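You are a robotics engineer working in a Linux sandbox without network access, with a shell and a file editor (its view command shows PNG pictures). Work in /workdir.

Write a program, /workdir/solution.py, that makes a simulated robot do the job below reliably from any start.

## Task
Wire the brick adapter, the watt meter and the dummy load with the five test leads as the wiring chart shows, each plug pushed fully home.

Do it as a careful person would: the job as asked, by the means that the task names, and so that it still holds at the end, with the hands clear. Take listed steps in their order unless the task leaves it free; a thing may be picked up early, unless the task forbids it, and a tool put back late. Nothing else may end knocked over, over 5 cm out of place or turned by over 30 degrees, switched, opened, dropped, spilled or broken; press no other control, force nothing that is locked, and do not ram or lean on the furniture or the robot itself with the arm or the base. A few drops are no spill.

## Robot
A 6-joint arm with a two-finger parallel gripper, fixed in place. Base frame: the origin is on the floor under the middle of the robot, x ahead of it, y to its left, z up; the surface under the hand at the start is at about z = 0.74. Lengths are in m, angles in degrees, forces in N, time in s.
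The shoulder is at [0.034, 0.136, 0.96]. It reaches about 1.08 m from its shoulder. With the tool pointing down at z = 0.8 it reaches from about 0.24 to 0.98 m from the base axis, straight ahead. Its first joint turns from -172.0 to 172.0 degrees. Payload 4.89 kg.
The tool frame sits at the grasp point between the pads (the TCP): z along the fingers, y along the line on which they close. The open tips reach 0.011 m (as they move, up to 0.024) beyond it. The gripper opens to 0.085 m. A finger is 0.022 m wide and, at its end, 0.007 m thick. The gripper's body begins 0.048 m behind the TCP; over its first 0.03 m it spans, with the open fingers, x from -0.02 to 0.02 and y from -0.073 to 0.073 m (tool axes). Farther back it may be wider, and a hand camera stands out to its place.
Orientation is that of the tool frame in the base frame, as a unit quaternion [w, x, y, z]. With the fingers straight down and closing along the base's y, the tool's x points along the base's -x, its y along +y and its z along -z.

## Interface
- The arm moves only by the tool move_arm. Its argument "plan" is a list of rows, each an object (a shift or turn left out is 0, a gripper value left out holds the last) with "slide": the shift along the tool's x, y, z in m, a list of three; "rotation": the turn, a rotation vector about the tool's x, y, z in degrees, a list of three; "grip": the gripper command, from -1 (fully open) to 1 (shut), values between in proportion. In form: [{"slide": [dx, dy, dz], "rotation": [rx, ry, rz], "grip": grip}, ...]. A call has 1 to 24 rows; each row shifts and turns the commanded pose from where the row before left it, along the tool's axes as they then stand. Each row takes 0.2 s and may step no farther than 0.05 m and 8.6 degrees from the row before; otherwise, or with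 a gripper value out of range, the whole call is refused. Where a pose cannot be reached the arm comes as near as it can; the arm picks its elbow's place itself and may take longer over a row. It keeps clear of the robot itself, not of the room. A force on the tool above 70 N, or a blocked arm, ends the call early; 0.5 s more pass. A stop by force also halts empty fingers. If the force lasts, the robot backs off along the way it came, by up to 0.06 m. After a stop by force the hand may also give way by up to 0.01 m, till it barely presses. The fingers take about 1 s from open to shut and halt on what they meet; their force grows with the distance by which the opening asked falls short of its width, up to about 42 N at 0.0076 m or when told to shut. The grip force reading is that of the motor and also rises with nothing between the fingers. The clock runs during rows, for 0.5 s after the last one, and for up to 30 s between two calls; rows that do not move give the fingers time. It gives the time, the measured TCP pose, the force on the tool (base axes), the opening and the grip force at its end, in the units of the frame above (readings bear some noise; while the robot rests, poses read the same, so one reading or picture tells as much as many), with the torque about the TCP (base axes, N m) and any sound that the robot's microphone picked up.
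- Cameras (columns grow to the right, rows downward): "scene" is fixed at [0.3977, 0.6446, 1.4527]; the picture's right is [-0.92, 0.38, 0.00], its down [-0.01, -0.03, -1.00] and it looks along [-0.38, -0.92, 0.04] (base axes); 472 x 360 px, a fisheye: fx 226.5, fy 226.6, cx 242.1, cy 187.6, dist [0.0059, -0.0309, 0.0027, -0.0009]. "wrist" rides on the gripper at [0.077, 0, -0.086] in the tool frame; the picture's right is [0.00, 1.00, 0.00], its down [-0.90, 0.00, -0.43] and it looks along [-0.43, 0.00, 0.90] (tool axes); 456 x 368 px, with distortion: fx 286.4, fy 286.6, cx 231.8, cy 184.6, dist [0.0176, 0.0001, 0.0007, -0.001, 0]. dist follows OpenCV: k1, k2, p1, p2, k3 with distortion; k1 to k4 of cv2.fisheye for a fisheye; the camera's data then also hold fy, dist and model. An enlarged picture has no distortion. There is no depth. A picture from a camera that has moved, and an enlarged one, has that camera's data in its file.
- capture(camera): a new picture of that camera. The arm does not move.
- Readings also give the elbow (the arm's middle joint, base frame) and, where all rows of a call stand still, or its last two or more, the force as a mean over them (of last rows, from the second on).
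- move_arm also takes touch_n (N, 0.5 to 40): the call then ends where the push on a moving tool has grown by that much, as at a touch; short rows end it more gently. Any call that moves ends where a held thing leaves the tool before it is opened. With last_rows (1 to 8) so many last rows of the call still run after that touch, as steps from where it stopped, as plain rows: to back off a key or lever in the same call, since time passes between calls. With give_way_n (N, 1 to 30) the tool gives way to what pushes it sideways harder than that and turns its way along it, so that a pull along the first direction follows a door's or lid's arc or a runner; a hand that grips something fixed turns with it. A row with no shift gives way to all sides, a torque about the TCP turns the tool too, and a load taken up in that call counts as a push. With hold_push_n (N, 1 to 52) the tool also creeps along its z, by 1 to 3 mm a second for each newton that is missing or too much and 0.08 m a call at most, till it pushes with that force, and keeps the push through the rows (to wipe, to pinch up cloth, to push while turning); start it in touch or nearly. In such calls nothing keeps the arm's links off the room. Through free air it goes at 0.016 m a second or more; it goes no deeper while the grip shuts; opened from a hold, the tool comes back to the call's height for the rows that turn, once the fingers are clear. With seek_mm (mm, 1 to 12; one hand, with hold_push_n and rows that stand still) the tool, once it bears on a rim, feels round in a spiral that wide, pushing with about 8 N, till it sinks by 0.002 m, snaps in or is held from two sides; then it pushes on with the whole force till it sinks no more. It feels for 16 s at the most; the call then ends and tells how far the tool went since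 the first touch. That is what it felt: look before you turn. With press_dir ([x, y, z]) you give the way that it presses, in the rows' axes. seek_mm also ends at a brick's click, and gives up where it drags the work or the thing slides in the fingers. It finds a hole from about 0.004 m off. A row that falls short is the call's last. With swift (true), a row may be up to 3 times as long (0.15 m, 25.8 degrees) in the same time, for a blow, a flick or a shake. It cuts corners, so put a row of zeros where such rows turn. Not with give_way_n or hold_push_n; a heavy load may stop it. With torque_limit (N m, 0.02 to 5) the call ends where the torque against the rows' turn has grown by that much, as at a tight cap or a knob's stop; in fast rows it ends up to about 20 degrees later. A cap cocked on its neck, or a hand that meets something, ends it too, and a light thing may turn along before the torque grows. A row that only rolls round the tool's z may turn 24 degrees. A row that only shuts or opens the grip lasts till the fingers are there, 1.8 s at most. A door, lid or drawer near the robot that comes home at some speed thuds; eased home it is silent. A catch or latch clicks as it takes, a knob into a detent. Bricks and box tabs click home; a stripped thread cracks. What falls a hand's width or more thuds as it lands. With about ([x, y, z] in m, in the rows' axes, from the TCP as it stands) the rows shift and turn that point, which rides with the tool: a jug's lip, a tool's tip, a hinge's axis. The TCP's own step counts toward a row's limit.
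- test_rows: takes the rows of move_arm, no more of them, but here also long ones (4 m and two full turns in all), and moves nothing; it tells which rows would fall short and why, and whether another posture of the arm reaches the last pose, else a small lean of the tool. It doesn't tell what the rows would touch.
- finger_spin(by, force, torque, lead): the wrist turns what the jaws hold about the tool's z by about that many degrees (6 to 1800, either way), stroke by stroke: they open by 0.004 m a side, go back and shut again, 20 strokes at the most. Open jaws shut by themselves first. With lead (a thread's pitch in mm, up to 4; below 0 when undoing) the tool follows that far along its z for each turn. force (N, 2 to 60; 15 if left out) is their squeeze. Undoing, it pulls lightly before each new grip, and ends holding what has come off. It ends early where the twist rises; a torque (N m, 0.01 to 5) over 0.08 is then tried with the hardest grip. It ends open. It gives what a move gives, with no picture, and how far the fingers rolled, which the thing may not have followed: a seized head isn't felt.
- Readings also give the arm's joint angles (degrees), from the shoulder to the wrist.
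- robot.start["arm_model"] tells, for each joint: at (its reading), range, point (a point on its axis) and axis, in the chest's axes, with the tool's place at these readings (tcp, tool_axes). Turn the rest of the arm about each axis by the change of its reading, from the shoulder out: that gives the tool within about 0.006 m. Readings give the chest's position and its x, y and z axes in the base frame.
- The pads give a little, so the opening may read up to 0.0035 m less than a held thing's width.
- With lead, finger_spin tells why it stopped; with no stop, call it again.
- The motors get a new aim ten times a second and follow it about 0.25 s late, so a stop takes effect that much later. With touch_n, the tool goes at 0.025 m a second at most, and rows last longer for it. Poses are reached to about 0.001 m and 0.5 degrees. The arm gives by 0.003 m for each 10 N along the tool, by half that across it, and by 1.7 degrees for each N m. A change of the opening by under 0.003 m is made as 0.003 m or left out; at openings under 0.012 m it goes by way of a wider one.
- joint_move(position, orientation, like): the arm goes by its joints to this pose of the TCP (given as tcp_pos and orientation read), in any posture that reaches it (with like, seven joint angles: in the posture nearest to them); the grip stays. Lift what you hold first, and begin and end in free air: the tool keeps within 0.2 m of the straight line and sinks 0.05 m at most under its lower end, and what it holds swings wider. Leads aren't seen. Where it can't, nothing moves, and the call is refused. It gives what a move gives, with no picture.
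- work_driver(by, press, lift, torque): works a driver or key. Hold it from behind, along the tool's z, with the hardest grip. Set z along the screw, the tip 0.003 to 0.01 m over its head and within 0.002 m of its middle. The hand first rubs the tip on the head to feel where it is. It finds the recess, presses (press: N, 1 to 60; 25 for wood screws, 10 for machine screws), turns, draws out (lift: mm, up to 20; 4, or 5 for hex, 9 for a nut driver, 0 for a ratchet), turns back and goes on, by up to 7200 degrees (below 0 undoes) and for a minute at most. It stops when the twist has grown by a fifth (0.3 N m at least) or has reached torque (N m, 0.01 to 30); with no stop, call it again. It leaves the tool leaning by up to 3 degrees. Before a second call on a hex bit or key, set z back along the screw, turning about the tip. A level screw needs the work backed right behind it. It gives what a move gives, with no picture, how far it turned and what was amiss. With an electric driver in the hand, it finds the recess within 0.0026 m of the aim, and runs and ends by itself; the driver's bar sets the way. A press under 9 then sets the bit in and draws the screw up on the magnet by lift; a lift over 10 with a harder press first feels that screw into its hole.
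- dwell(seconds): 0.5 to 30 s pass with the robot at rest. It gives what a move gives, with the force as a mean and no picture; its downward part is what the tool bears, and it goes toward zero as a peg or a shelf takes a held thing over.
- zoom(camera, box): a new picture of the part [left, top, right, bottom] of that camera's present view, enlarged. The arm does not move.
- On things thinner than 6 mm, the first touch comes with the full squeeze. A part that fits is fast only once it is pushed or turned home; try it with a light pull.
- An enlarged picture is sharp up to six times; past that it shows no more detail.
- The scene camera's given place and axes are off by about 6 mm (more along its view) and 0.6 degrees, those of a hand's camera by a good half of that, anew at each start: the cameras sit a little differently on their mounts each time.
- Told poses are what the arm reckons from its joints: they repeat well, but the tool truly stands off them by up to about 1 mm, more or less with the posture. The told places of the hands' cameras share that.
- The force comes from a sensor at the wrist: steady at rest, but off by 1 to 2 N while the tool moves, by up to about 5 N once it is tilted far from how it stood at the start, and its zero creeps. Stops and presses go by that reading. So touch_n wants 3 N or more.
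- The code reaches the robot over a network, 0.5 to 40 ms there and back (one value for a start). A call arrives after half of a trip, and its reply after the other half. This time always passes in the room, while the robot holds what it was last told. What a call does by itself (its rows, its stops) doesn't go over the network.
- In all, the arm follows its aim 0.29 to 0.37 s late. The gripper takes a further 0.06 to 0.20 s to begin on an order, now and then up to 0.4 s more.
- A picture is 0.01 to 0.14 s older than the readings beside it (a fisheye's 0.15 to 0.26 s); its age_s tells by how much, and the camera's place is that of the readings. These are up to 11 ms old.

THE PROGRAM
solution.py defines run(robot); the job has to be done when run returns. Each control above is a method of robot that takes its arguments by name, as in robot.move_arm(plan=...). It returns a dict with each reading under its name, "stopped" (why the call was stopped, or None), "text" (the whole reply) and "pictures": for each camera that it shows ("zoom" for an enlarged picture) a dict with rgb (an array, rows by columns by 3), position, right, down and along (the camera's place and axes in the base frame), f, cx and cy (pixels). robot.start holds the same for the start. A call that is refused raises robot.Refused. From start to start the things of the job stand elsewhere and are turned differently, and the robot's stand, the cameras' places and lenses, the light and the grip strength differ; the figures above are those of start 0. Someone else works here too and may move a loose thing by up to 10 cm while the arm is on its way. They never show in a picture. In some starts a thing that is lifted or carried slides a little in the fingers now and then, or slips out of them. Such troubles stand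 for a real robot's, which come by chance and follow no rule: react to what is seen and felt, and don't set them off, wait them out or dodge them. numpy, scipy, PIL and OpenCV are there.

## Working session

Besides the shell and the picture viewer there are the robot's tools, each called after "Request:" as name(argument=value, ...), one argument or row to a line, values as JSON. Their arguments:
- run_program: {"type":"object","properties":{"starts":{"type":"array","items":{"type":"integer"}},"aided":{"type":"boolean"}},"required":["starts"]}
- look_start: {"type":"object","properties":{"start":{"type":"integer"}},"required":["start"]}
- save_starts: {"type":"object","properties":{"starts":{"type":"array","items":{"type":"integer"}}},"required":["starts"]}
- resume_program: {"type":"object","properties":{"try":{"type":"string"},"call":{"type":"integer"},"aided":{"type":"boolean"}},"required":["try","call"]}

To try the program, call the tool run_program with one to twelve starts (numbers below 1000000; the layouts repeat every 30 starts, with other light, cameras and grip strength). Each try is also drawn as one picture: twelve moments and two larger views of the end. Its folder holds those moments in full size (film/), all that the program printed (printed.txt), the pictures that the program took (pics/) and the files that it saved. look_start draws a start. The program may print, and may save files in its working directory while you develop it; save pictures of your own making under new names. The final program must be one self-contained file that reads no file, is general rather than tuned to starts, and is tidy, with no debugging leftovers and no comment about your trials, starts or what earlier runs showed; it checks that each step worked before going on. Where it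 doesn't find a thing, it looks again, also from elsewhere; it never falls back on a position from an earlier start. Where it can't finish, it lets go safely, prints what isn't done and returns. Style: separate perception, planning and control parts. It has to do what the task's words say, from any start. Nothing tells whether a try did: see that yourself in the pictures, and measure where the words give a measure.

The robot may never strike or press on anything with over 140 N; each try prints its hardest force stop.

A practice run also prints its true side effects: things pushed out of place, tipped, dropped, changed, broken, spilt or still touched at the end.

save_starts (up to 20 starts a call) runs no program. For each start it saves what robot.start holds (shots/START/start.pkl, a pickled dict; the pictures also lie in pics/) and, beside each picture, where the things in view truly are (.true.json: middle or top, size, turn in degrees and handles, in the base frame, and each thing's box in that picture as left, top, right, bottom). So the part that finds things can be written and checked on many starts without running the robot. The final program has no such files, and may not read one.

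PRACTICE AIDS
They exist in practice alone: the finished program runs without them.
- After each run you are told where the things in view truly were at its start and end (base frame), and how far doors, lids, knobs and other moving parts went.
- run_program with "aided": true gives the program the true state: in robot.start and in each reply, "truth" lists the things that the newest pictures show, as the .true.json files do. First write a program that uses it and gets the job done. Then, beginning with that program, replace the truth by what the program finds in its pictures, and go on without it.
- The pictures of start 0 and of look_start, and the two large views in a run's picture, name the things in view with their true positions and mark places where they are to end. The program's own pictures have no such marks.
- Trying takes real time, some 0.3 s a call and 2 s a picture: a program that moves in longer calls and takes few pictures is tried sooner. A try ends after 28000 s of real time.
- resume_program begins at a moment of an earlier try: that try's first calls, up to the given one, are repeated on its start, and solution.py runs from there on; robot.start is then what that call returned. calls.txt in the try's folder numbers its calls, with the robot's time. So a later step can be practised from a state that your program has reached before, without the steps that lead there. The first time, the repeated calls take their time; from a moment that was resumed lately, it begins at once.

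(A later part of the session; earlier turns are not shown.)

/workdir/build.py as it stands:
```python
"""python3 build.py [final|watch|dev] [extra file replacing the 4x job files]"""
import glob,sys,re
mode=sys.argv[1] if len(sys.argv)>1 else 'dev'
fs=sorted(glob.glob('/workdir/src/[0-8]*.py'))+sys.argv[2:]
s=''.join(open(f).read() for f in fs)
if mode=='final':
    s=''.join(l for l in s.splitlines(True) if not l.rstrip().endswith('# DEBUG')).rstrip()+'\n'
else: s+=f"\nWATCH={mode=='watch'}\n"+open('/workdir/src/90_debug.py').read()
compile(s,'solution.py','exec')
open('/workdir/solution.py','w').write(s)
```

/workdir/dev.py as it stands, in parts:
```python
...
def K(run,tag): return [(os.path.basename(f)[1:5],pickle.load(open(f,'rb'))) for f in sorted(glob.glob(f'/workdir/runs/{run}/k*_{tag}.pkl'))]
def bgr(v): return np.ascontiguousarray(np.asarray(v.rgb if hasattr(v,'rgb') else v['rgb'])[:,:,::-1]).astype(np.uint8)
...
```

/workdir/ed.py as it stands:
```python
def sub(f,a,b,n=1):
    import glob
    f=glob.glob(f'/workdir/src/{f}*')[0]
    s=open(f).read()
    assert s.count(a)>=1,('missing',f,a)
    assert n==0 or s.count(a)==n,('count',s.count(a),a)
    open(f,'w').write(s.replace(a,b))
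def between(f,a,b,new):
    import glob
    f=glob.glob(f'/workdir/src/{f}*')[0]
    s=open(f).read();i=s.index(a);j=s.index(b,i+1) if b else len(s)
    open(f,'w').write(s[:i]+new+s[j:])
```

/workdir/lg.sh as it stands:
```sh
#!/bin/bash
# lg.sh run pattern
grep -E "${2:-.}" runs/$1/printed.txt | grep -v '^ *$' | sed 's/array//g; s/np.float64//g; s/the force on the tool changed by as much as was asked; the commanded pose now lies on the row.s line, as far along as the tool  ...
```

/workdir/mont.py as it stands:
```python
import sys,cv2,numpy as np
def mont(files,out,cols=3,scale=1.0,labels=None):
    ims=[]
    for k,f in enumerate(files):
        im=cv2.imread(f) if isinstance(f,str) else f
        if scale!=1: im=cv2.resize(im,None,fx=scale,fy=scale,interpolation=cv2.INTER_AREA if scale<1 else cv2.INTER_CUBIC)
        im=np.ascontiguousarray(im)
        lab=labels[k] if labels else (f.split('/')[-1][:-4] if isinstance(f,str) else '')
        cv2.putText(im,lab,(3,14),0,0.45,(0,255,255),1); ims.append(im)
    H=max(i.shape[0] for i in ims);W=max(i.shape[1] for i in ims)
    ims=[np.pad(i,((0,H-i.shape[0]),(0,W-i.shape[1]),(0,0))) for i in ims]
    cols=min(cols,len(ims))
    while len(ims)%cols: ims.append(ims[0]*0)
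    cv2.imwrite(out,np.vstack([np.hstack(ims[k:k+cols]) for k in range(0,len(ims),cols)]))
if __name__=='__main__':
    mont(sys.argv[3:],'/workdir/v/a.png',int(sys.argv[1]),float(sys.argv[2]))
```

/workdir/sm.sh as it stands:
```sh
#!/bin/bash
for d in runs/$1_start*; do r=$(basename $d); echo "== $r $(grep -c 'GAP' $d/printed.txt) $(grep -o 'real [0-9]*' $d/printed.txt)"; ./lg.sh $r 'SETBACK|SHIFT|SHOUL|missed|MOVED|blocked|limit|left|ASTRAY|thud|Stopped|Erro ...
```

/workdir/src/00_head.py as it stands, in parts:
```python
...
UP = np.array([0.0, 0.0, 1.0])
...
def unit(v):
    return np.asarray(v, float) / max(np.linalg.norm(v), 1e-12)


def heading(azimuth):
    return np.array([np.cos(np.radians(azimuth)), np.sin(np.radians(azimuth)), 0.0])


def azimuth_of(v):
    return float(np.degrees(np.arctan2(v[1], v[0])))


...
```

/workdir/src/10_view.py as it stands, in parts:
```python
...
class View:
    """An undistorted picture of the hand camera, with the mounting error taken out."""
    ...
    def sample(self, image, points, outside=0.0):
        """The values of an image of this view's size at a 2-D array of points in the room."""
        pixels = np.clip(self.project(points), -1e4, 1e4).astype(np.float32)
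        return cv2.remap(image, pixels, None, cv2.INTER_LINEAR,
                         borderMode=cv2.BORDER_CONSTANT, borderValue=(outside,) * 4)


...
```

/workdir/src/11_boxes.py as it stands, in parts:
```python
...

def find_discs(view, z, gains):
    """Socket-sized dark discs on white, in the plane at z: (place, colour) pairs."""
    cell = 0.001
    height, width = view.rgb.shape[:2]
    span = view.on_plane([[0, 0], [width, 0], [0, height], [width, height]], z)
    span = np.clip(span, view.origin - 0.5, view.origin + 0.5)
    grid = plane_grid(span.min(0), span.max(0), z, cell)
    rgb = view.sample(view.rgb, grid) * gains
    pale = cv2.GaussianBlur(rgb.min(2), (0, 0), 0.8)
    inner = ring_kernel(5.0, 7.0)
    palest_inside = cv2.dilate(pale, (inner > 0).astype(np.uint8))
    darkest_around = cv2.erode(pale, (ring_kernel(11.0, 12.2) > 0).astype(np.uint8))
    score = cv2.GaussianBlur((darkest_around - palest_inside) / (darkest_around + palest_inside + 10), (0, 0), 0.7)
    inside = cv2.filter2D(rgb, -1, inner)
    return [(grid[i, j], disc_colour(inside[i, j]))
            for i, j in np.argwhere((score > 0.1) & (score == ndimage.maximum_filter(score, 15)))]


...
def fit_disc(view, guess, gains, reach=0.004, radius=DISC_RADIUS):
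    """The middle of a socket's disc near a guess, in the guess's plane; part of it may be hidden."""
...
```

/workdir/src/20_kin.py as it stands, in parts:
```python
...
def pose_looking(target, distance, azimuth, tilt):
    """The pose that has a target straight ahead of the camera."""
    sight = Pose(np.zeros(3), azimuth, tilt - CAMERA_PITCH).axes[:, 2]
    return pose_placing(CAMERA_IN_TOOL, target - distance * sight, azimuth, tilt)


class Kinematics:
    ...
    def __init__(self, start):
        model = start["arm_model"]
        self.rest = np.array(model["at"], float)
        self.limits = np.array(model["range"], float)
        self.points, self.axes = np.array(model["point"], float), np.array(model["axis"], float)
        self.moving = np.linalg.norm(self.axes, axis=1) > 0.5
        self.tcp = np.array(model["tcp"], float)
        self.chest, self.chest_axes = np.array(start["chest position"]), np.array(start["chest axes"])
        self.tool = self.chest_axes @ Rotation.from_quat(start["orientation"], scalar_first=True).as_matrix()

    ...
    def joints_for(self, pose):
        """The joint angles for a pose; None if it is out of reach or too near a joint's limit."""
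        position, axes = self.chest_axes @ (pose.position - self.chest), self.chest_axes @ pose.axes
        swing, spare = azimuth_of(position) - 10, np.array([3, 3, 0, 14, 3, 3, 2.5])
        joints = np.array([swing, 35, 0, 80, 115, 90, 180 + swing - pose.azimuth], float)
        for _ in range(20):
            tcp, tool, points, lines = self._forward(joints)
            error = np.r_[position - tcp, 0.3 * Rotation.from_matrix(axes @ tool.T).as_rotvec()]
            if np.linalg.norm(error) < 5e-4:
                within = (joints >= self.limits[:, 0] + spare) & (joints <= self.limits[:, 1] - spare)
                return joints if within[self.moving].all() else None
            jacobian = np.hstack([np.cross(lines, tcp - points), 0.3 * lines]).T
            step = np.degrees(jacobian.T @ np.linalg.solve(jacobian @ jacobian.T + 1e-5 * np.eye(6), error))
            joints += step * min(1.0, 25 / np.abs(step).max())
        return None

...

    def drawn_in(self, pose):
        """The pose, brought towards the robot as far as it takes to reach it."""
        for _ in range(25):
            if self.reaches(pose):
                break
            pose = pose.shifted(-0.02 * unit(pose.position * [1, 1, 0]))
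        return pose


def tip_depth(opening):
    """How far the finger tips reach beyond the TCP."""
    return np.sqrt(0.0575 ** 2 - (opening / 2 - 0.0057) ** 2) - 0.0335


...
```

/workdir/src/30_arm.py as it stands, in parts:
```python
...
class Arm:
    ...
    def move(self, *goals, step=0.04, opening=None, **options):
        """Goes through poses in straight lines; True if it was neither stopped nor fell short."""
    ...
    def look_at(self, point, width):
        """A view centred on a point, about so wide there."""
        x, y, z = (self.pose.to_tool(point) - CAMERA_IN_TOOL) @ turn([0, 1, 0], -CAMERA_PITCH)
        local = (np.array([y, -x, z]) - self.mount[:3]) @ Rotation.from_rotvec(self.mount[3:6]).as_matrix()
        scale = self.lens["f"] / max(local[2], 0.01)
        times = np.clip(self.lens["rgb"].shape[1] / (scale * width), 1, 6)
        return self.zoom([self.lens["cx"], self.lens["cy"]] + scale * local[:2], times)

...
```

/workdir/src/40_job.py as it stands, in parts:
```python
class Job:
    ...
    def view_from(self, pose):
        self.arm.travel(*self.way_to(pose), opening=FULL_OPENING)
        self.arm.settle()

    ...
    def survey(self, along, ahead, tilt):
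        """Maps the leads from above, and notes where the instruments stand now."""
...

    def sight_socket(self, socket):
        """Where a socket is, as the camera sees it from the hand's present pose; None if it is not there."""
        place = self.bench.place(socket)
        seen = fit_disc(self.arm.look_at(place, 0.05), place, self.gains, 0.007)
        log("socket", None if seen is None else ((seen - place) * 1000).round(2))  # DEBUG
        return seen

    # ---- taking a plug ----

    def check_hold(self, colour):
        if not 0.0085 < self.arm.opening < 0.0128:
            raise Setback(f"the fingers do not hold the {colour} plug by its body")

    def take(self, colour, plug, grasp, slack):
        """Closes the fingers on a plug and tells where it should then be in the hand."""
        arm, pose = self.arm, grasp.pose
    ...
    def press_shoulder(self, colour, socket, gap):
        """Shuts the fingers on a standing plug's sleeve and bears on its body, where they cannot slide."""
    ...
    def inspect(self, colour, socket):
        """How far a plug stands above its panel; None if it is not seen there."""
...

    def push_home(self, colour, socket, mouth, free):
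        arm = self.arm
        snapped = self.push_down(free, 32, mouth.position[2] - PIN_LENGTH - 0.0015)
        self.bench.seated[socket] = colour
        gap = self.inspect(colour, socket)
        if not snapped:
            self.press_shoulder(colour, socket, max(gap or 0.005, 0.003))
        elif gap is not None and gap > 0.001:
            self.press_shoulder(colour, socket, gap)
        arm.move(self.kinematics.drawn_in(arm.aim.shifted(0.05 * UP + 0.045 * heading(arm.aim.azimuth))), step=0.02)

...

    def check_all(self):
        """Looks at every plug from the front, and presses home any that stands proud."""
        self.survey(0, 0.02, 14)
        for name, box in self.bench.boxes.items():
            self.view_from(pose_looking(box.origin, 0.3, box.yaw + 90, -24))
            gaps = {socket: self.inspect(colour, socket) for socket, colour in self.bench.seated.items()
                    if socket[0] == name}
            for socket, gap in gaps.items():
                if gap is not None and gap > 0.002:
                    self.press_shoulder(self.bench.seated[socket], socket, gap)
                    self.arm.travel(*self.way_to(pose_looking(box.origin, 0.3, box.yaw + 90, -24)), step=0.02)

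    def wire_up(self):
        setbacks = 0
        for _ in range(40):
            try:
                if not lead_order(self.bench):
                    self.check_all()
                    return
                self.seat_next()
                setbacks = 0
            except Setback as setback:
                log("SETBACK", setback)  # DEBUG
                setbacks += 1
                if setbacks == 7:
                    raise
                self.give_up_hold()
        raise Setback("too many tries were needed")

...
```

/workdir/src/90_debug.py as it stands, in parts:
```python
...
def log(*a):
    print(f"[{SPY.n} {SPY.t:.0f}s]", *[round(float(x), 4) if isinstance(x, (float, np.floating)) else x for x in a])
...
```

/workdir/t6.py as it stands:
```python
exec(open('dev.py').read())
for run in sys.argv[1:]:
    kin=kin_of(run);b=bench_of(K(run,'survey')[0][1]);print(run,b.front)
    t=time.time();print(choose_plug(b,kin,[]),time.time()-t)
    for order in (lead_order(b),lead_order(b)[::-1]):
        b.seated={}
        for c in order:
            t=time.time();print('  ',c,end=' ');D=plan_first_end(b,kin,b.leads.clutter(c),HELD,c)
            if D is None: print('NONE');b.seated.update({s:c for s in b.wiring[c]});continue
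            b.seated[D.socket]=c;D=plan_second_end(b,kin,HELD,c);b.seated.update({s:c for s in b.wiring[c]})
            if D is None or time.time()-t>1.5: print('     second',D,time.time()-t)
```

```bash
cd /workdir && python3 - <<'E'
from ed import *
sub('20_','''        swing, spare = azimuth_of(position) - 10, np.array([3, 3, 0, 14, 3, 3, 2.5])
''','''        swing = azimuth_of(position) - 10
''')
sub('20_','''        self.limits = np.array(model["range"], float)
''','''        self.limits = np.array(model["range"]) + np.transpose([[3, 3, 0, 14, 3, 3, 2.5], [-3, -3, 0, -7, -3, -3, -2.5]])
''')
sub('20_','''                within = (joints >= self.limits[:, 0] + spare) & (joints <= self.limits[:, 1] - spare)
                return joints if within[self.moving].all() else None
''','''                within = (joints >= self.limits[:, 0]) & (joints <= self.limits[:, 1])
                return joints if within[self.moving].all() and position[0] > 0.33 else None
''')
sub('20_','''None if it is out of reach or too near a joint's limit."""''','''None if it is out of reach, or too near a limit or the robot's body."""''')
between('20_','    def drawn_in','def tip_depth','''    def within_reach(self, pose):
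        """The pose, brought towards the middle of the arm's range as far as it takes to reach it."""
        outward = pose.position * [1, 1, 0]
        way = 0.62 * unit(outward) - outward
        shifted = (pose.shifted(length * unit(way)) for length in np.arange(0, np.linalg.norm(way) + 0.05, 0.02))
        return next(filter(self.reaches, shifted), pose)


''')
sub('40_','drawn_in','within_reach',0)
between('40_','    def sight_socket','    # ---- taking a plug','''    def sight_socket(self, socket):
        """Where a socket is, as the camera sees it from the hand's present pose; None if it is not there."""
        place = self.bench.place(socket)
        view = self.arm.look_at(place, 0.05)
        seen = fit_disc(view, place, self.gains, 0.007)
        log("socket", None if seen is None else (((seen - place) * 1000).round(2), colour_of_disc(view, seen, self.gains), self.bench.boxes[socket[0]].model.discs[socket[1]]))  # DEBUG
        if seen is None or colour_of_disc(view, seen, self.gains) != self.bench.boxes[socket[0]].model.discs[socket[1]]:
            return None
        return seen

''')
sub('11_','''def find_discs(''','''def colour_of_disc(view, middle, gains):
    ring = middle + 0.0072 * np.array([[heading(angle) for angle in range(0, 360, 10)]])
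    return collections.Counter(map(disc_colour, view.sample(view.rgb, ring)[0] * gains)).most_common(1)[0][0]


def find_discs(''')
between('40_','    def check_all','    def wire_up','''    def check_box(self, name):
        """Looks at an instrument's plugs from the front, and presses home any that stands proud."""
        bench, box = self.bench, self.bench.boxes[name]
        unchecked = {socket: colour for socket, colour in bench.seated.items() if socket[0] == name}
        for swing in (0, 20, -20, 0):
            self.view_from(pose_looking(box.origin, 0.3, box.yaw + 90 + swing, -24))
            gaps = {socket: self.inspect(colour, socket) for socket, colour in unchecked.items()}
            for socket, gap in gaps.items():
                if gap is not None and gap > 0.002:
                    self.press_shoulder(unchecked[socket], socket, gap)
                    self.back_off()
                if gap is not None:
                    del unchecked[socket]
            if not unchecked:
                return
        for socket, colour in unchecked.items():
            self.press_shoulder(colour, socket, 0.003)
            self.back_off()

''')
sub('40_','''                    self.check_all()
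''','''                    self.survey(0, 0.02, 14)
                    for name in self.bench.boxes:
                        self.check_box(name)
''')
sub('40_','(0, 20, -20, 0)','(0, 20, -20)')
sub('40_','''        arm.move(self.kinematics.within_reach(arm.aim.shifted(0.05 * UP + 0.045 * heading(arm.aim.azimuth))), step=0.02)
''','''        self.back_off()

    def back_off(self):
        """Takes the open hand away from a seated plug and from under its cable."""
        pose = self.arm.aim
        self.arm.move(self.kinematics.within_reach(pose.shifted(0.05 * UP + 0.045 * heading(pose.azimuth))), step=0.02)
''')
sub('40_','''    def push_home(self, colour, socket, mouth, free):
        arm = self.arm
''','''    def push_home(self, colour, socket, mouth, free):
''')
E
python3 build.py dev; grep -n "drawn_in" src/* t6.py
```

```text
(no output)
```

Request:
run_program(
  starts=[0,1,3,4,5,6,7,8,9,12],
  aided=true,
)

```text
start 0: the program ran to its end; ended at 715 s after 664 calls; force stops 0; side effects: none; picture: runs/014_start0/film.png
truly, at the start (base frame, m): red test lead middle [0.65, 0.158, 0.743]; red banana plug middle [0.837, 0.169, 0.746], turned 93.0 degrees; red banana plug middle [0.463, 0.147, 0.746], turned 93.0 degrees; black test lead middle [0.697, 0.074, 0.743]; black banana plug middle [0.884, 0.069, 0.746], turned 88.0 degrees; black banana plug middle [0.51, 0.079, 0.746], turned 88.0 degrees; orange test lead middle [0.659, 0.234, 0.743]; orange banana plug middle [0.846, 0.243, 0.746], turned 93.0 degrees; orange banana plug middle [0.473, 0.226, 0.746], turned 93.0 degrees; blue test lead middle [0.77, 0.131, 0.743]; blue banana plug middle [0.957, 0.124, 0.746], turned 88.0 degrees; blue banana plug middle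 [0.583, 0.138, 0.746], turned 88.0 degrees; green test lead middle [0.82, 0.206, 0.743]; green banana plug middle [1.006, 0.219, 0.746], turned 94.0 degrees; green banana plug middle [0.633, 0.192, 0.746], turned 94.0 degrees; dummy load middle [0.535, -0.031, 0.765], turned 179.0 degrees
truly, at the end (base frame, m): red test lead middle [0.894, 0.002, 0.821]; red banana plug middle [0.8, 0.001, 0.801], turned 63.0 degrees; red banana plug middle [0.923, 0.007, 0.803], turned 102.0 degrees; black test lead middle [0.825, -0.005, 0.823]; black banana plug middle [0.766, 0.009, 0.801], turned -116.0 degrees; black banana plug middle [0.888, 0.009, 0.803], turned 21.0 degrees; orange test lead middle [0.625, -0.017, 0.869]; orange banana plug middle [0.732, 0.017, 0.801], turned 64.0 degrees; orange banana plug middle [0.501, 0.003, 0.803], turned 82.0 degrees; blue test lead middle [0.638, 0.019, 0.824]; blue banana plug middle [0.698, 0.026, 0.801], turned 64.0 degrees; blue banana plug middle [0.536, 0.002, 0.803], turned 103.0 degrees; green test lead middle [0.65, -0.021, 0.85]; green banana plug middle [0.571, 0.001, 0.803], turned 114.0 degrees; green banana plug middle [0.664, 0.034, 0.801], turned 37.0 degrees; brick adapter middle [0.905, -0.014, 0.765], turned 178.0 degrees
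)
[662 712s] GAP red ('brick adapter', 1) 0.0001 True ('err', array([ 0.0004, -0.0002,  0.0013]), 102.0, 0)
[663 712s] GAP black ('brick adapter', 0) 0.0002 True ('err', array([0.0004, 0.0004, 0.0013]), 21.0, 0)
All five leads are plugged in as the chart shows.
                                                                                                                                                                                                                                                                                                                                                                                                                                                                                                                                                                                                                                                                                                                                                                                                                                                                                                                                                                                                                                                                                                                                                                                                                                                                                                                                                                                                                                                                                                                                                                                                                                                                                                                                                                                                                                                                                                                                                                                                                                                                                                                                                                                                                          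                                                              
[664 715s] real 992.8161 cpu 84.8102

start 1: the program ran to its end; ended at 706 s after 664 calls; force stops 0; side effects: none; picture: runs/014_start1/film.png
truly, at the start (base frame, m): red test lead middle [0.634, 0.16, 0.743]; red banana plug middle [0.821, 0.164, 0.746], turned 91.0 degrees; red banana plug middle [0.447, 0.156, 0.746], turned 91.0 degrees; black test lead middle [0.716, 0.084, 0.743]; black banana plug middle [0.903, 0.09, 0.746], turned 92.0 degrees; black banana plug middle [0.529, 0.079, 0.746], turned 92.0 degrees; orange test lead middle [0.785, 0.245, 0.743]; orange banana plug middle [0.972, 0.253, 0.746], turned 93.0 degrees; orange banana plug middle [0.598, 0.235, 0.746], turned 95.0 degrees; blue test lead middle [0.733, 0.143, 0.743]; blue banana plug middle [0.92, 0.152, 0.746], turned 93.0 degrees; blue banana plug middle [0.546, 0.134, 0.746], turned 93.0 degrees; green test lead middle [0.668, 0.233, 0.743]; green banana plug middle [0.855, 0.215, 0.746], turned 84.0 degrees; green banana plug middle [0.482, 0.251, 0.746], turned 84.0 degrees; dummy load middle [0.546, -0.027, 0.765], turned -174.0 degrees
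truly, at the end (base frame, m): red test lead middle [0.899, -0.039, 0.88]; red banana plug middle [0.948, 0.012, 0.803], turned 74.0 degrees; red banana plug middle [0.809, -0.016, 0.801], turned 94.0 degrees; black test lead middle [0.877, 0.003, 0.827]; black banana plug middle [0.775, -0.013, 0.801], turned 59.0 degrees; black banana plug middle [0.913, 0.014, 0.803], turned 93.0 degrees; orange test lead middle [0.63, -0.035, 0.866]; orange banana plug middle [0.74, -0.01, 0.801], turned 106.0 degrees; blue test lead middle [0.651, -0.005, 0.832]; blue banana plug middle [0.705, -0.006, 0.801], turned 63.0 degrees; green test lead middle [0.582, 0.007, 0.816]; green banana plug middle [0.67, -0.003, 0.801], turned -111.0 degrees; brick adapter middle [0.929, -0.009, 0.765], turned 177.0 degrees; watt meter middle [0.738, -0.032, 0.764], turned 175.0 degrees; shoulder key middle [1.15, 0.077, 0.747], turned 180.0 degrees; wiring chart middle [0.764, -0.214, 0.873], turned 179.0 degrees

[662 705s] GAP red ('brick adapter', 1) -0.0012 True ('err', array([-0.0008, -0.0015,  0.0004]), 74.0, 0)
[663 705s] GAP black ('brick adapter', 0) 0.0 True ('err', array([-0.0008, -0.0014,  0.0004]), 93.0, 0)
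All five leads are plugged in as the chart shows.
                                                                                                                                                                                                                                                                                                                                                                                                                                                                                                                                                                                                                                                                                                                                                                                                                                                                                                                                                                                                                                                                                                                                                                                                                                                                                                                                                                                                                                                                                                                                                                                                                                                                                                                                                                                                                                                                                                                                                                                                                                                                                                                                                                                                                                                                                        
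[664 706s] real 1049.7241 cpu 87.6077

start 3: the program ran to its end; ended at 738 s after 697 calls; force stops 0; side effects: none; picture: runs/014_start3/film.png
truly, at the start (base frame, m): red test lead middle [0.768, 0.26, 0.743]; red banana plug middle [0.955, 0.26, 0.746], turned 90.0 degrees; red banana plug middle [0.581, 0.26, 0.746], turned 90.0 degrees; black test lead middle [0.78, 0.188, 0.743]; black banana plug middle [0.967, 0.188, 0.746], turned 90.0 degrees; black banana plug middle [0.593, 0.188, 0.746], turned 90.0 degrees; orange test lead middle [0.689, 0.307, 0.743]; orange banana plug middle [0.875, 0.314, 0.746], turned 92.0 degrees; orange banana plug middle [0.502, 0.3, 0.746], turned 92.0 degrees; blue test lead middle [0.779, 0.224, 0.743]; blue banana plug middle [0.966, 0.227, 0.746], turned 91.0 degrees; blue banana plug middle [0.592, 0.221, 0.746], turned 91.0 degrees; green test lead middle [0.859, 0.299, 0.743]; green banana plug middle [1.046, 0.299, 0.746], turned 90.0 degrees; green banana plug middle [0.672, 0.299, 0.746], turned 90.0 degrees; dummy load middle [0.591, 0.085, 0.765], turned 174.0 degrees
truly, at the end (base frame, m): red test lead middle [0.942, 0.092, 0.885]; red banana plug middle [0.994, 0.128, 0.803], turned 96.0 degrees; red banana plug middle [0.855, 0.12, 0.801], turned 107.0 degrees; black test lead middle [0.911, 0.092, 0.825]; black banana plug middle [0.959, 0.128, 0.803], turned 83.0 degrees; black banana plug middle [0.821, 0.115, 0.801], turned 115.0 degrees; orange test lead middle [0.682, 0.09, 0.872]; orange banana plug middle [0.786, 0.109, 0.801], turned 122.0 degrees; blue test lead middle [0.696, 0.119, 0.82]; blue banana plug middle [0.595, 0.118, 0.803], turned 74.0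 degrees; blue banana plug middle [0.752, 0.104, 0.801], turned 112.0 degrees; green test lead middle [0.715, 0.11, 0.829]; green banana plug middle [0.63, 0.114, 0.803], turned 62.0 degrees; green banana plug middle [0.717, 0.099, 0.801], turned 72.0 degrees; watt meter middle [0.789, 0.088, 0.764], turned -171.0 degrees; brick adapter middle [0.976, 0.106, 0.765], turned 179.0 degrees
695 737s] GAP red ('brick adapter', 1) 0.0001 True ('err', array([ 0.0014, -0.0011,  0.0014]), 96.0, 0)
[696 737s] GAP black ('brick adapter', 0) 0.0003 True ('err', array([ 0.0014, -0.0017,  0.0014]), 83.0, 1)
All five leads are plugged in as the chart shows.
                                                                                                                                                                                                                                                                                                                                                                                                                                                                                                                                                                                                                                                                                                                                                                                                                                                                                                                                                                                                                                                                                                                                                                                                                                                                                                                                                                                                                                                                                                                                                                                                                                                                                                                                                                                                                     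                                                                                                                                                                                                                                                                                                                                                                                                                                                                   
[697 738s] real 1031.1285 cpu 91.9182

start 4: the program ran to its end; ended at 730 s after 666 calls; force stops 0; side effects: none; picture: runs/014_start4/film.png
truly, at the start (base frame, m): red test lead middle [0.695, 0.27, 0.743]; red banana plug middle [0.508, 0.279, 0.746], turned 86.0 degrees; black test lead middle [0.771, 0.19, 0.743]; black banana plug middle [0.584, 0.188, 0.746], turned 91.0 degrees; orange test lead middle [0.755, 0.358, 0.743]; orange banana plug middle [0.569, 0.345, 0.746], turned 94.0 degrees; blue test lead middle [0.839, 0.226, 0.744]; blue banana plug middle [0.653, 0.232, 0.746], turned 78.0 degrees; green test lead middle [0.761, 0.235, 0.744]; green banana plug middle [0.575, 0.248, 0.746], turned 89.0 degrees
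truly, at the end (base frame, m): red test lead middle [0.918, 0.063, 0.883]; red banana plug middle [0.973, 0.094, 0.803], turned 87.0 degrees; red banana plug middle [0.842, 0.111, 0.801], turned 81.0 degrees; black test lead middle [0.841, 0.096, 0.84]; black banana plug middle [0.807, 0.111, 0.801], turned 159.0 degrees; black banana plug middle [0.938, 0.095, 0.803], turned 165.0 degrees; orange test lead middle [0.664, 0.082, 0.844]; orange banana plug middle [0.772, 0.111, 0.801], turned 67.0 degrees; orange banana plug middle [0.544, 0.123, 0.803], turned 92.0 degrees; blue test lead middle [0.672, 0.087, 0.827]; blue banana plug middle [0.737, 0.111, 0.801], turned -23.0 degrees; blue banana plug middle [0.579, 0.123, 0.803], turned 145.0 degrees; green test lead middle [0.703, 0.113, 0.824]; green banana plug middle [0.614, 0.122, 0.803], turned 112.0 degrees; green banana plug middle [0.702, 0.111, 0.801], turned 84.0 degrees; watt meter middle [0.772, 0.089, 0.764], turned -180.0 degrees
64 729s] GAP red ('brick adapter', 1) 0.0002 True ('err', array([-0.0016,  0.0008, -0.0004]), 87.0, 0)
[665 729s] GAP black ('brick adapter', 0) 0.0004 True ('err', array([-0.0016,  0.0004, -0.0004]), 165.0, 1)
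All five leads are plugged in as the chart shows.
                                                                                                                                                                                                                                                                                                                                                                                                                                                                                                                                                                                                                                                                                                                                                                                                                                                                                                                                                                                                                                                                                                                                                                                                                                                                                                                                                                                                                                                                                                                                                                                                                                                                                                                                                                                                                                                                                                                                                                                                                                                                                                                                                                                                                                                                                        
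[666 730s] real 1045.2728 cpu 92.0767

start 5: the program ran to its end; ended at 741 s after 682 calls; force stops 0; side effects: none; picture: runs/014_start5/film.png
truly, at the start (base frame, m): red test lead middle [0.657, 0.143, 0.743]; red banana plug middle [0.844, 0.142, 0.746], turned 90.0 degrees; red banana plug middle [0.47, 0.143, 0.746], turned 90.0 degrees; black test lead middle [0.746, 0.086, 0.743]; black banana plug middle [0.932, 0.079, 0.746], turned 88.0 degrees; black banana plug middle [0.559, 0.092, 0.746], turned 88.0 degrees; orange test lead middle [0.808, 0.222, 0.743]; orange banana plug middle [0.993, 0.198, 0.746], turned 83.0 degrees; orange banana plug middle [0.622, 0.244, 0.746], turned 83.0 degrees; blue test lead middle [0.77, 0.152, 0.743]; blue banana plug middle [0.956, 0.163, 0.746], turned 93.0 degrees; blue banana plug middle [0.586, 0.125, 0.746], turned 105.0 degrees; green test lead middle [0.658, 0.239, 0.744]; green banana plug middle [0.473, 0.24, 0.746], turned 86.0 degrees; dummy load middle [0.544, -0.009, 0.765], turned 173.0 degrees; watt meter middle [0.735, 0.003, 0.764], turned -171.0 degrees
truly, at the end (base frame, m): red test lead middle [0.869, -0.026, 0.86]; red banana plug middle [0.933, 0.02, 0.803], turned 42.0 degrees; red banana plug middle [0.801, 0.035, 0.801], turned 105.0 degrees; black test lead middle [0.867, 0.037, 0.829]; black banana plug middle [0.767, 0.03, 0.801], turned 111.0 degrees; black banana plug middle [0.898, 0.02, 0.803], turned 73.0 degrees; orange test lead middle [0.633, 0.0, 0.875]; orange banana plug middle [0.732, 0.024, 0.801], turned 111.0 degrees; orange banana plug middle [0.513, 0.028, 0.803], turned 86.0 degrees; blue test lead middle [0.655, 0.019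, 0.828]; blue banana plug middle [0.698, 0.019, 0.801], turned 69.0 degrees; blue banana plug middle [0.548, 0.024, 0.803], turned 98.0 degrees; green test lead middle [0.665, 0.015, 0.823]; green banana plug middle [0.583, 0.02, 0.803], turned 72.0 degrees; green banana plug middle [0.663, 0.014, 0.801], turned 109.0 degrees; brick adapter middle [0.915, -0.002, 0.765], turned 180.0 degrees
0)
[680 740s] GAP red ('brick adapter', 1) 0.0 True ('err', array([-0.0015, -0.0008,  0.0006]), 42.0, 0)
[681 740s] GAP black ('brick adapter', 0) 0.0001 True ('err', array([-0.0015, -0.0008,  0.0006]), 73.0, 0)
All five leads are plugged in as the chart shows.
                                                                                                                                                                                                                                                                                                                                                                                                                                                                                                                                                                                                                                                                                                                                                                                                                                                                                                                                                                                                                                                                                                                                                                                                                                                                                                                                                                                                                                                                                                                                                                                                                                                                                                                                                                                                              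                                                                                                                                                                                                                                                                                                                                                                                                                                                                          
[682 741s] real 1072.103 cpu 83.6844

start 6: the program ran to its end; ended at 715 s after 669 calls; force stops 0; side effects: none; picture: runs/014_start6/film.png
truly, at the start (base frame, m): red test lead middle [0.768, 0.26, 0.743]; red banana plug middle [0.955, 0.26, 0.746], turned 90.0 degrees; red banana plug middle [0.581, 0.26, 0.746], turned 90.0 degrees; black test lead middle [0.776, 0.192, 0.743]; black banana plug middle [0.963, 0.193, 0.746], turned 90.0 degrees; black banana plug middle [0.589, 0.191, 0.746], turned 90.0 degrees; orange test lead middle [0.814, 0.346, 0.743]; orange banana plug middle [1.001, 0.343, 0.746], turned 89.0 degrees; orange banana plug middle [0.627, 0.348, 0.746], turned 89.0 degrees; blue test lead middle [0.792, 0.224, 0.743]; blue banana plug middle [0.979, 0.224, 0.746], turned 90.0 degrees; blue banana plug middle [0.605, 0.224, 0.746], turned 90.0 degrees; green test lead middle [0.862, 0.308, 0.743]; green banana plug middle [1.049, 0.31, 0.746], turned 91.0 degrees; green banana plug middle [0.675, 0.307, 0.746], turned 91.0 degrees; dummy load middle [0.576, 0.066, 0.765], turned 177.0 degrees
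truly, at the end (base frame, m): red test lead middle [0.924, 0.069, 0.887]; red banana plug middle [0.975, 0.094, 0.803], turned 84.0 degrees; red banana plug middle [0.848, 0.111, 0.801], turned 107.0 degrees; black test lead middle [0.893, 0.069, 0.829]; black banana plug middle [0.94, 0.097, 0.803], turned 83.0 degrees; black banana plug middle [0.813, 0.107, 0.801], turned 113.0 degrees; orange test lead middle [0.669, 0.102, 0.833]; orange banana plug middle [0.779, 0.102, 0.801], turned 75.0 degrees; orange banana plug middle [0.543, 0.101, 0.803], turned 100.0 degrees; blue test lead middle [0.695, 0.088, 0.846]; blue banana plug middle [0.745, 0.097, 0.801], turned 110.0 degrees; blue banana plug middle [0.578, 0.099, 0.803], turned 91.0 degrees; green test lead middle [0.678, 0.053, 0.884]; green banana plug middle [0.709, 0.092, 0.801], turned 66.0 degrees; green banana plug middle [0.613, 0.097, 0.803], turned 78.0 degrees; watt meter middle [0.782, 0.08, 0.764], turned -172.0 degrees
[667 713s] GAP red ('brick adapter', 1) 0.0001 True ('err', array([-0.0016, -0.0013,  0.    ]), 84.0, 0)
[668 713s] GAP black ('brick adapter', 0) 0.0003 True ('err', array([-0.0017, -0.0008,  0.    ]), 83.0, 1)
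All five leads are plugged in as the chart shows.
                                                                                                                                                                                                                                                                                                                                                                                                                                                                                                                                                                                                                                                                                                                                                                                                                                                                                                                                                                                                                                                                                                                                                                                                                                                                                                                                                                                                                                                                                                                                                                                                                                                                                                                                                                                                                                                                                                                                                                                                                                                                                                                                                                                                                                                                                        
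[669 715s] real 981.9009 cpu 79.2475

start 7: the program ran to its end; ended at 778 s after 721 calls; force stops 0; side effects: none; picture: runs/014_start7/film.png
truly, at the start (base frame, m): red test lead middle [0.87, 0.287, 0.743]; red banana plug middle [0.684, 0.266, 0.746], turned 96.0 degrees; black test lead middle [0.854, 0.176, 0.743]; black banana plug middle [0.669, 0.161, 0.746], turned 98.0 degrees; orange test lead middle [0.805, 0.346, 0.743]; orange banana plug middle [0.992, 0.359, 0.746], turned 94.0 degrees; orange banana plug middle [0.619, 0.333, 0.746], turned 94.0 degrees; blue test lead middle [0.699, 0.165, 0.743]; blue banana plug middle [0.513, 0.174, 0.746], turned 90.0 degrees; green test lead middle [0.772, 0.296, 0.743]; green banana plug middle [0.959, 0.304, 0.746], turned 92.0 degrees; green banana plug middle [0.585, 0.288, 0.746], turned 92.0 degrees
truly, at the end (base frame, m): red test lead middle [0.945, 0.04, 0.84]; red banana plug middle [0.994, 0.104, 0.803], turned 97.0 degrees; red banana plug middle [0.859, 0.076, 0.801], turned 89.0 degrees; black test lead middle [0.861, 0.081, 0.825]; black banana plug middle [0.959, 0.104, 0.803], turned -48.0 degrees; black banana plug middle [0.825, 0.08, 0.801], turned 14.0 degrees; orange test lead middle [0.691, 0.094, 0.838]; orange banana plug middle [0.79, 0.085, 0.801], turned 69.0 degrees; blue test lead middle [0.705, 0.078, 0.852]; blue banana plug middle [0.755, 0.089, 0.801], turned 105.0 degrees; blue banana plug middle [0.604, 0.097, 0.803], turned 48.0 degrees; green test lead middle [0.701, 0.046, 0.87]; green banana plug middle [0.721, 0.094, 0.801], turned 116.0 degrees; green banana plug middle [0.639, 0.098, 0.803], turned 73.0 degrees; watt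 meter middle [0.787, 0.063, 0.764], turned 173.0 degrees; brick adapter middle [0.977, 0.082, 0.765], turned -179.0 degrees
19 777s] GAP red ('brick adapter', 1) 0.0001 True ('err', array([-0.0011, -0.0009,  0.0009]), 97.0, 0)
[720 777s] GAP black ('brick adapter', 0) 0.0002 True ('err', array([-0.0011, -0.0004,  0.0009]), -48.0, 0)
All five leads are plugged in as the chart shows.
                                                                                                                                                                                                                                                                                                                                                                                                                                                                                                                                                                                                                                                                                                                                                                                                                                                                                                                                                                                                                                                                                                                                                                                                                                                                                                                                                                                                                                                                                                                                                                                                                                                                                                                                                                                                                                                                                                                                                                                                                                                                                              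                                                                                                                                                                                          
[721 778s] real 1078.1848 cpu 94.2457

start 8: the program ran to its end; ended at 695 s after 671 calls; force stops 0; side effects: none; picture: runs/014_start8/film.png
truly, at the start (base frame, m): red test lead middle [0.772, 0.209, 0.743]; red banana plug middle [0.585, 0.208, 0.746], turned 90.0 degrees; black test lead middle [0.747, 0.142, 0.743]; black banana plug middle [0.56, 0.143, 0.746], turned 90.0 degrees; orange test lead middle [0.788, 0.305, 0.743]; orange banana plug middle [0.601, 0.321, 0.746], turned 85.0 degrees; blue test lead middle [0.792, 0.174, 0.743]; blue banana plug middle [0.605, 0.174, 0.746], turned 90.0 degrees; green test lead middle [0.749, 0.26, 0.743]; green banana plug middle [0.935, 0.25, 0.746], turned 87.0 degrees; green banana plug middle [0.562, 0.271, 0.746], turned 87.0 degrees; dummy load middle [0.586, 0.033, 0.765], turned 173.0 degrees; watt meter middle [0.779, 0.03, 0.764], turned 179.0 degrees; wiring chart middle [0.779, -0.182, 0.873], turned -178.0 degrees
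truly, at the end (base frame, m): red test lead middle [0.935, 0.014, 0.835]; red banana plug middle [0.984, 0.074, 0.803], turned 83.0 degrees; red banana plug middle [0.85, 0.05, 0.801], turned 97.0 degrees; black test lead middle [0.851, 0.053, 0.826]; black banana plug middle [0.949, 0.077, 0.803], turned -52.0 degrees; black banana plug middle [0.815, 0.051, 0.801], turned 11.0 degrees; orange test lead middle [0.684, 0.057, 0.845]; orange banana plug middle [0.78, 0.052, 0.801], turned 112.0 degrees; blue test lead middle [0.702, 0.045, 0.846]; blue banana plug middle [0.745, 0.053, 0.801], turned 112.0 degrees; blue banana plug middle [0.59, 0.066, 0.803], turned 87.0 degrees; green test lead middle [0.683, 0.011, 0.879]; green banana plug middle [0.71, 0.054, 0.801], turned 84.0 degrees; green banana plug middle [0.624, 0.061, 0.803], turned 73.0 degrees; brick adapter middle [0.964, 0.053, 0.765], turned 176.0 degrees; watt meter middle [0.779, 0.03, 0.764], turned 179.0 degrees
669 694s] GAP red ('brick adapter', 1) -0.001 True ('err', array([ 0.0025, -0.0008,  0.0011]), 83.0, 0)
[670 694s] GAP black ('brick adapter', 0) -0.001 True ('err', array([ 0.0024, -0.0004,  0.0011]), -52.0, 0)
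All five leads are plugged in as the chart shows.
                                                                                                                                                                                                                                                                                                                                                                                                                                                                                                                                                                                                                                                                                                                                                                                                                                                                                                                                                                                                                                                                                                                                                                                                                                                                                                                                                                                                                                                                                                                                                                                                                                                                                                                                                                                                                                                                                                                                                                                                                                                                                                                                                                                                                                                                                        
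[671 695s] real 965.0315 cpu 83.8736

start 9: the program ran to its end; ended at 696 s after 659 calls; force stops 0; side effects: none; picture: runs/014_start9/film.png
truly, at the start (base frame, m): red test lead middle [0.653, 0.232, 0.743]; red banana plug middle [0.839, 0.226, 0.746], turned 88.0 degrees; red banana plug middle [0.466, 0.239, 0.746], turned 88.0 degrees; black test lead middle [0.73, 0.138, 0.743]; black banana plug middle [0.917, 0.138, 0.746], turned 90.0 degrees; black banana plug middle [0.543, 0.138, 0.746], turned 90.0 degrees; orange test lead middle [0.853, 0.285, 0.743]; orange banana plug middle [1.04, 0.274, 0.746], turned 86.0 degrees; orange banana plug middle [0.667, 0.297, 0.746], turned 86.0 degrees; blue test lead middle [0.752, 0.19, 0.743]; blue banana plug middle [0.939, 0.193, 0.746], turned 91.0 degrees; blue banana plug middle [0.565, 0.187, 0.746], turned 91.0 degrees; green test lead middle [0.807, 0.258, 0.745]; green banana plug middle [0.991, 0.237, 0.746], turned 90.0 degrees; green banana plug middle [0.631, 0.314, 0.747], turned 70.0 degrees; dummy load middle [0.533, 0.025, 0.765], turned -179.0 degrees
truly, at the end (base frame, m): red test lead middle [0.884, 0.036, 0.885]; red banana plug middle [0.939, 0.07, 0.803], turned 80.0 degrees; red banana plug middle [0.798, 0.069, 0.801], turned 108.0 degrees; black test lead middle [0.852, 0.033, 0.859]; black banana plug middle [0.904, 0.075, 0.803], turned 69.0 degrees; black banana plug middle [0.764, 0.064, 0.801], turned 114.0 degrees; orange test lead middle [0.623, 0.036, 0.872]; orange banana plug middle [0.729, 0.059, 0.801], turned 119.0 degrees; orange banana plug middle [0.497, 0.058, 0.803], turned 93.0 degrees; blue test lead middle [0.628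, 0.02, 0.88]; blue banana plug middle [0.695, 0.054, 0.801], turned 110.0 degrees; blue banana plug middle [0.532, 0.058, 0.803], turned 82.0 degrees; green test lead middle [0.631, 0.012, 0.882]; green banana plug middle [0.66, 0.049, 0.801], turned 100.0 degrees; green banana plug middle [0.567, 0.059, 0.803], turned 72.0 degrees; brick adapter middle [0.918, 0.051, 0.765], turned 172.0 degrees
657 694s] GAP red ('brick adapter', 1) -0.0008 True ('err', array([ 0.    , -0.0021,  0.0007]), 80.0, 0)
[658 694s] GAP black ('brick adapter', 0) 0.0001 True ('err', array([-0.0003, -0.0018,  0.0007]), 69.0, 0)
All five leads are plugged in as the chart shows.
                                                                                                                                                                                                                                                                                                                                                                                                                                                                                                                                                                                                                                                                                                                                                                                                                                                                                                                                                                                                                                                                                                                                                                                                                                                                                                                                                                                                                                                                                                                                                                                                                                                                                                                                                                                                         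                                                                                                                                                                                                                                                                                                                                                                                                                                                                               
[659 696s] real 948.5926 cpu 80.8904

start 12: the program ran to its end; ended at 792 s after 724 calls; force stops 0; side effects: none; picture: runs/014_start12/film.png
truly, at the start (base frame, m): red test lead middle [0.692, 0.254, 0.743]; red banana plug middle [0.879, 0.27, 0.746], turned 95.0 degrees; red banana plug middle [0.506, 0.237, 0.746], turned 95.0 degrees; black test lead middle [0.819, 0.174, 0.743]; black banana plug middle [1.006, 0.166, 0.746], turned 87.0 degrees; black banana plug middle [0.632, 0.183, 0.746], turned 87.0 degrees; orange test lead middle [0.696, 0.341, 0.743]; orange banana plug middle [0.884, 0.339, 0.746], turned 89.0 degrees; orange banana plug middle [0.509, 0.343, 0.746], turned 90.0 degrees; blue test lead middle [0.813, 0.219, 0.743]; blue banana plug middle [1.0, 0.214, 0.746], turned 88.0 degrees; blue banana plug middle [0.626, 0.225, 0.746], turned 88.0 degrees; green test lead middle [0.783, 0.313, 0.743]; green banana plug middle [0.968, 0.292, 0.746], turned 83.0 degrees; green banana plug middle [0.597, 0.333, 0.746], turned 85.0 degrees; dummy load middle [0.601, 0.084, 0.765], turned -179.0 degrees
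truly, at the end (base frame, m): red test lead middle [0.933, 0.041, 0.84]; red banana plug middle [0.993, 0.101, 0.803], turned 49.0 degrees; red banana plug middle [0.853, 0.084, 0.801], turned 87.0 degrees; black test lead middle [0.912, 0.057, 0.852]; black banana plug middle [0.958, 0.103, 0.803], turned 70.0 degrees; black banana plug middle [0.818, 0.091, 0.801], turned 104.0 degrees; orange test lead middle [0.682, 0.085, 0.878]; orange banana plug middle [0.784, 0.096, 0.801], turned 59.0 degrees; orange banana plug middle [0.565, 0.117, 0.803], turned 103.0 degrees; blue test lead middle [0.697, 0.106, 0.821]; blue banana plug middle [0.6, 0.117, 0.803], turned 26.0 degrees; blue banana plug middle [0.749, 0.102, 0.801], turned 94.0 degrees; green test lead middle [0.72, 0.111, 0.826]; green banana plug middle [0.635, 0.118, 0.803], turned 69.0 degrees; green banana plug middle [0.715, 0.107, 0.804], turned 67.0 degrees; watt meter middle [0.78, 0.074, 0.764], turned 170.0 degrees
22 790s] GAP red ('brick adapter', 1) 0.0001 True ('err', array([-0.0008,  0.0017,  0.0004]), 49.0, 0)
[723 790s] GAP black ('brick adapter', 0) -0.0008 True ('err', array([-0.0009,  0.0017,  0.0004]), 70.0, 0)
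All five leads are plugged in as the chart shows.
                                                                                                                                                                                                                                                                                                                                                                                                                                                                                                                                                                                                                                                                                                                                                                                                                                                                                                                                                                                                                                                                                                                                                                                                                                                                                                                                                                                                                                                                                                                                                                                                                                                                                                                                                                                                                                                                                                                                                                                                                                                                                                                                                                                                                                                                                        
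[724 792s] real 1141.9354 cpu 90.8579
```

```bash
cd /workdir && ./sm.sh 014 150 10; ./lg.sh 014_start12 "GAP green"
```

```text
== 014_start0 20 real 992
== 014_start1 20 real 1049
== 014_start12 21 real 1141
[202 218s] missed (-0.4, 0) [-0.5 -0. 0.6]
[254 273s] stop: row 7: the held thing left the tool [0.7359, 0.2279, 0.8674] [0.8, 0.0, -2.7]
[254 273s] SETBACK the arm did not get there: row 7: the held thing left the tool
[621 691s] SHOULDER 0.0033 0.0064
== 014_start3 20 real 1031
[366 390s] heard thud
[366 390s] SETBACK the plug has slipped out of the fingers
== 014_start4 20 real 1045
== 014_start5 20 real 1072
[658 716s] SHOULDER 0.002 0.0061
== 014_start6 20 real 981
== 014_start7 20 real 1078
[527 568s] SETBACK the hand cannot get at the black plug
[542 582s] SHIFT [0.6823 0.1585 0.7679] [168. 20. 10.] [0.676 0.2534 0.7661] [150. 25. 10.]
[695 750s] SHOULDER 0.0028 0.0057
== 014_start8 20 real 965
== 014_start9 20 real 948
[617 684s] GAP green ('watt meter', 0) 0.0033 True ('err', ([-0.0004, 0.0006, 0.0024]), 74.0, 2)
[693 768s] GAP green ('dummy load', 2) -0.0008 True ('err', ([-0.0007, 0.0012, 0.0004]), 69.0, 1)
[711 781s] GAP green ('watt meter', 0) 0.0006 True ('err', ([-0.0004, 0.0006, 0.0034]), 67.0, 2)
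[719 787s] GAP green ('dummy load', 2) 0.0002 True ('err', ([-0.0007, 0.0012, 0.0004]), 69.0, 1)
```

```bash
cd /workdir && ./lg.sh 014_start12 '.' 130 | awk -F'[[ ]' '$2>=588 && $2<=636'; echo; ./lg.sh 014_start7 '.' 130 | awk -F'[[ ]' '$2>=678 && $2<=706'; python3 - <<'E'
from dev import *
fs=[]
for n,d in K('014_start12','seated'):
    if n in('0617','0711','0710','0709'):
        v=View(d['v'],d['mount']);im=bgr(v);cv2.imwrite(f'v/t{n}.png',im);fs.append(f'v/t{n}.png')
os.system('python3 mont.py 2 1.3 '+' '.join(fs))
E
```

```text
[592 657s] held [16.29 0.64 50.17] [39.2 0.8] 0.81 ('err', ([-0.001 , 0.0009, 0.0011]), 74.0, 1)
[593 657s] socket (([0.05, 0.64, 0. ]), 'green', 'green')
[599 663s] held [16.21 0.42 50.44] [38.4 0.7] 0.79 ('err', ([-0.0002, 0.0004, 0.0013]), 74.0, 1)
[600 663s] socket (([-0.48, 0.98, 0. ]), 'green', 'green')
[601 666s] feel [-0.2 -0. 1.9] [ 0.2 0.3 -0.1]
[602 667s] feel [-0.6 0.4 -0.3] [-0.2 -0.1 0.3]
[603 668s] feel [ 0.4 -0.2 -2.2] [ 0.7 -0.4 0.5]
[604 669s] feel [ 0.5 -0.4 -3.6] [ 1.1 -0.4 2.9]
[605 670s] feel [ 0.4 -0.5 -5. ] [-0.1 -0.4 5.3]
[605 670s] entered (-0.4, 0)
[605 670s] push 10.5 [-0.1 -0.4 5.3]
[606 671s] push 7.6 [ 0.5 -0.4 4.4]
[607 672s] push 6.6 [-0.5 -0.8 8.7]
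[608 673s] push 5.6 [-1. -0.7 12. ]
[609 674s] push 5.0 [-2.5 1.9 16.3]
[610 676s] push 3.1 [-0.8 0.2 20.4]
[611 677s] heard snap
[611 677s] push 1.8 [-1. -0.6 24.2]
[612 678s] push 1.1 [-1.7 -0.8 29.2]
[613 679s] push -0.4 [-0.3 -2.7 31.8]
[617 684s] GAP green ('watt meter', 0) 0.0033 True ('err', ([-0.0004, 0.0006, 0.0024]), 74.0, 2)
[621 691s] SHOULDER 0.0033 0.0064
[621 691s] push 13.5 [0. 0. 0.]
[622 692s] push 13.5 [-2. -1.3 6.6]
[623 693s] push 13.5 [-0.9 -1.4 12.3]
[624 694s] push 13.4 [-1.3 0.2 18.4]
[625 696s] push 12.3 [-1.1 -0.7 22.6]
[626 697s] push 12.3 [-3. 0.1 29.2]
[627 698s] push 12.2 [-2.8 -1.1 34.9]
[628 699s] push 10.9 [-3. 0. 38.2]
[629 700s] push 8.7 [-3.5 0.4 41.1]
[630 701s] push 8.2 [-2.2 -1.2 44.9]
[631 702s] push 8.2 [-2. 0.1 51.8]

[684 738s] box dummy load (0.6986398100852966, (2.419136999430224), [0.6045160388931452, 0.09848559619747185, 0.7891486271414658])
[687 744s] GAP red ('watt meter', 4) -0.0007 True ('err', ([-0.0014, -0.0005, 0.0009]), 90.0, 0)
[688 744s] GAP green ('watt meter', 0) 0.0001 True ('err', ([-0.0016, -0.0004, 0.0009]), 115.0, 1)
[689 744s] GAP orange ('watt meter', 2) -0.0002 True ('err', ([-0.001 , -0.0005, 0.0009]), 69.0, 1)
[690 744s] GAP blue ('watt meter', 1) -0.0001 True ('err', ([-0.0013, -0.001 , 0.0009]), 105.0, 1)
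[691 744s] GAP black ('watt meter', 3) 0.0028 True ('err', ([-0.0007, -0.001 , 0.0009]), 14.0, 0)
[695 750s] SHOULDER 0.0028 0.0057
[695 750s] push 12.7 [0. 0. 0.]
[696 752s] push 12.7 [-1.4 0.4 5.4]
[697 753s] push 12.6 [-2.9 0. 11.4]
[698 754s] push 12.6 [-2.1 0.5 16.9]
[699 755s] push 12.6 [-3.3 0.7 22.8]
[700 756s] push 12.6 [-4.2 -1.2 27.8]
[701 757s] push 12.5 [-3.8 0.3 33.2]
[702 758s] push 9.8 [-2.7 -1. 34.2]
[703 759s] push 7.5 [-2.9 -1.2 35.1]
[704 760s] push 7.0 [-3.1 -0.4 40.3]
[705 761s] push 6.8 [-3.9 0.9 44.5]
[706 762s] push 6.6 [-5.1 -0.6 50. ]
```

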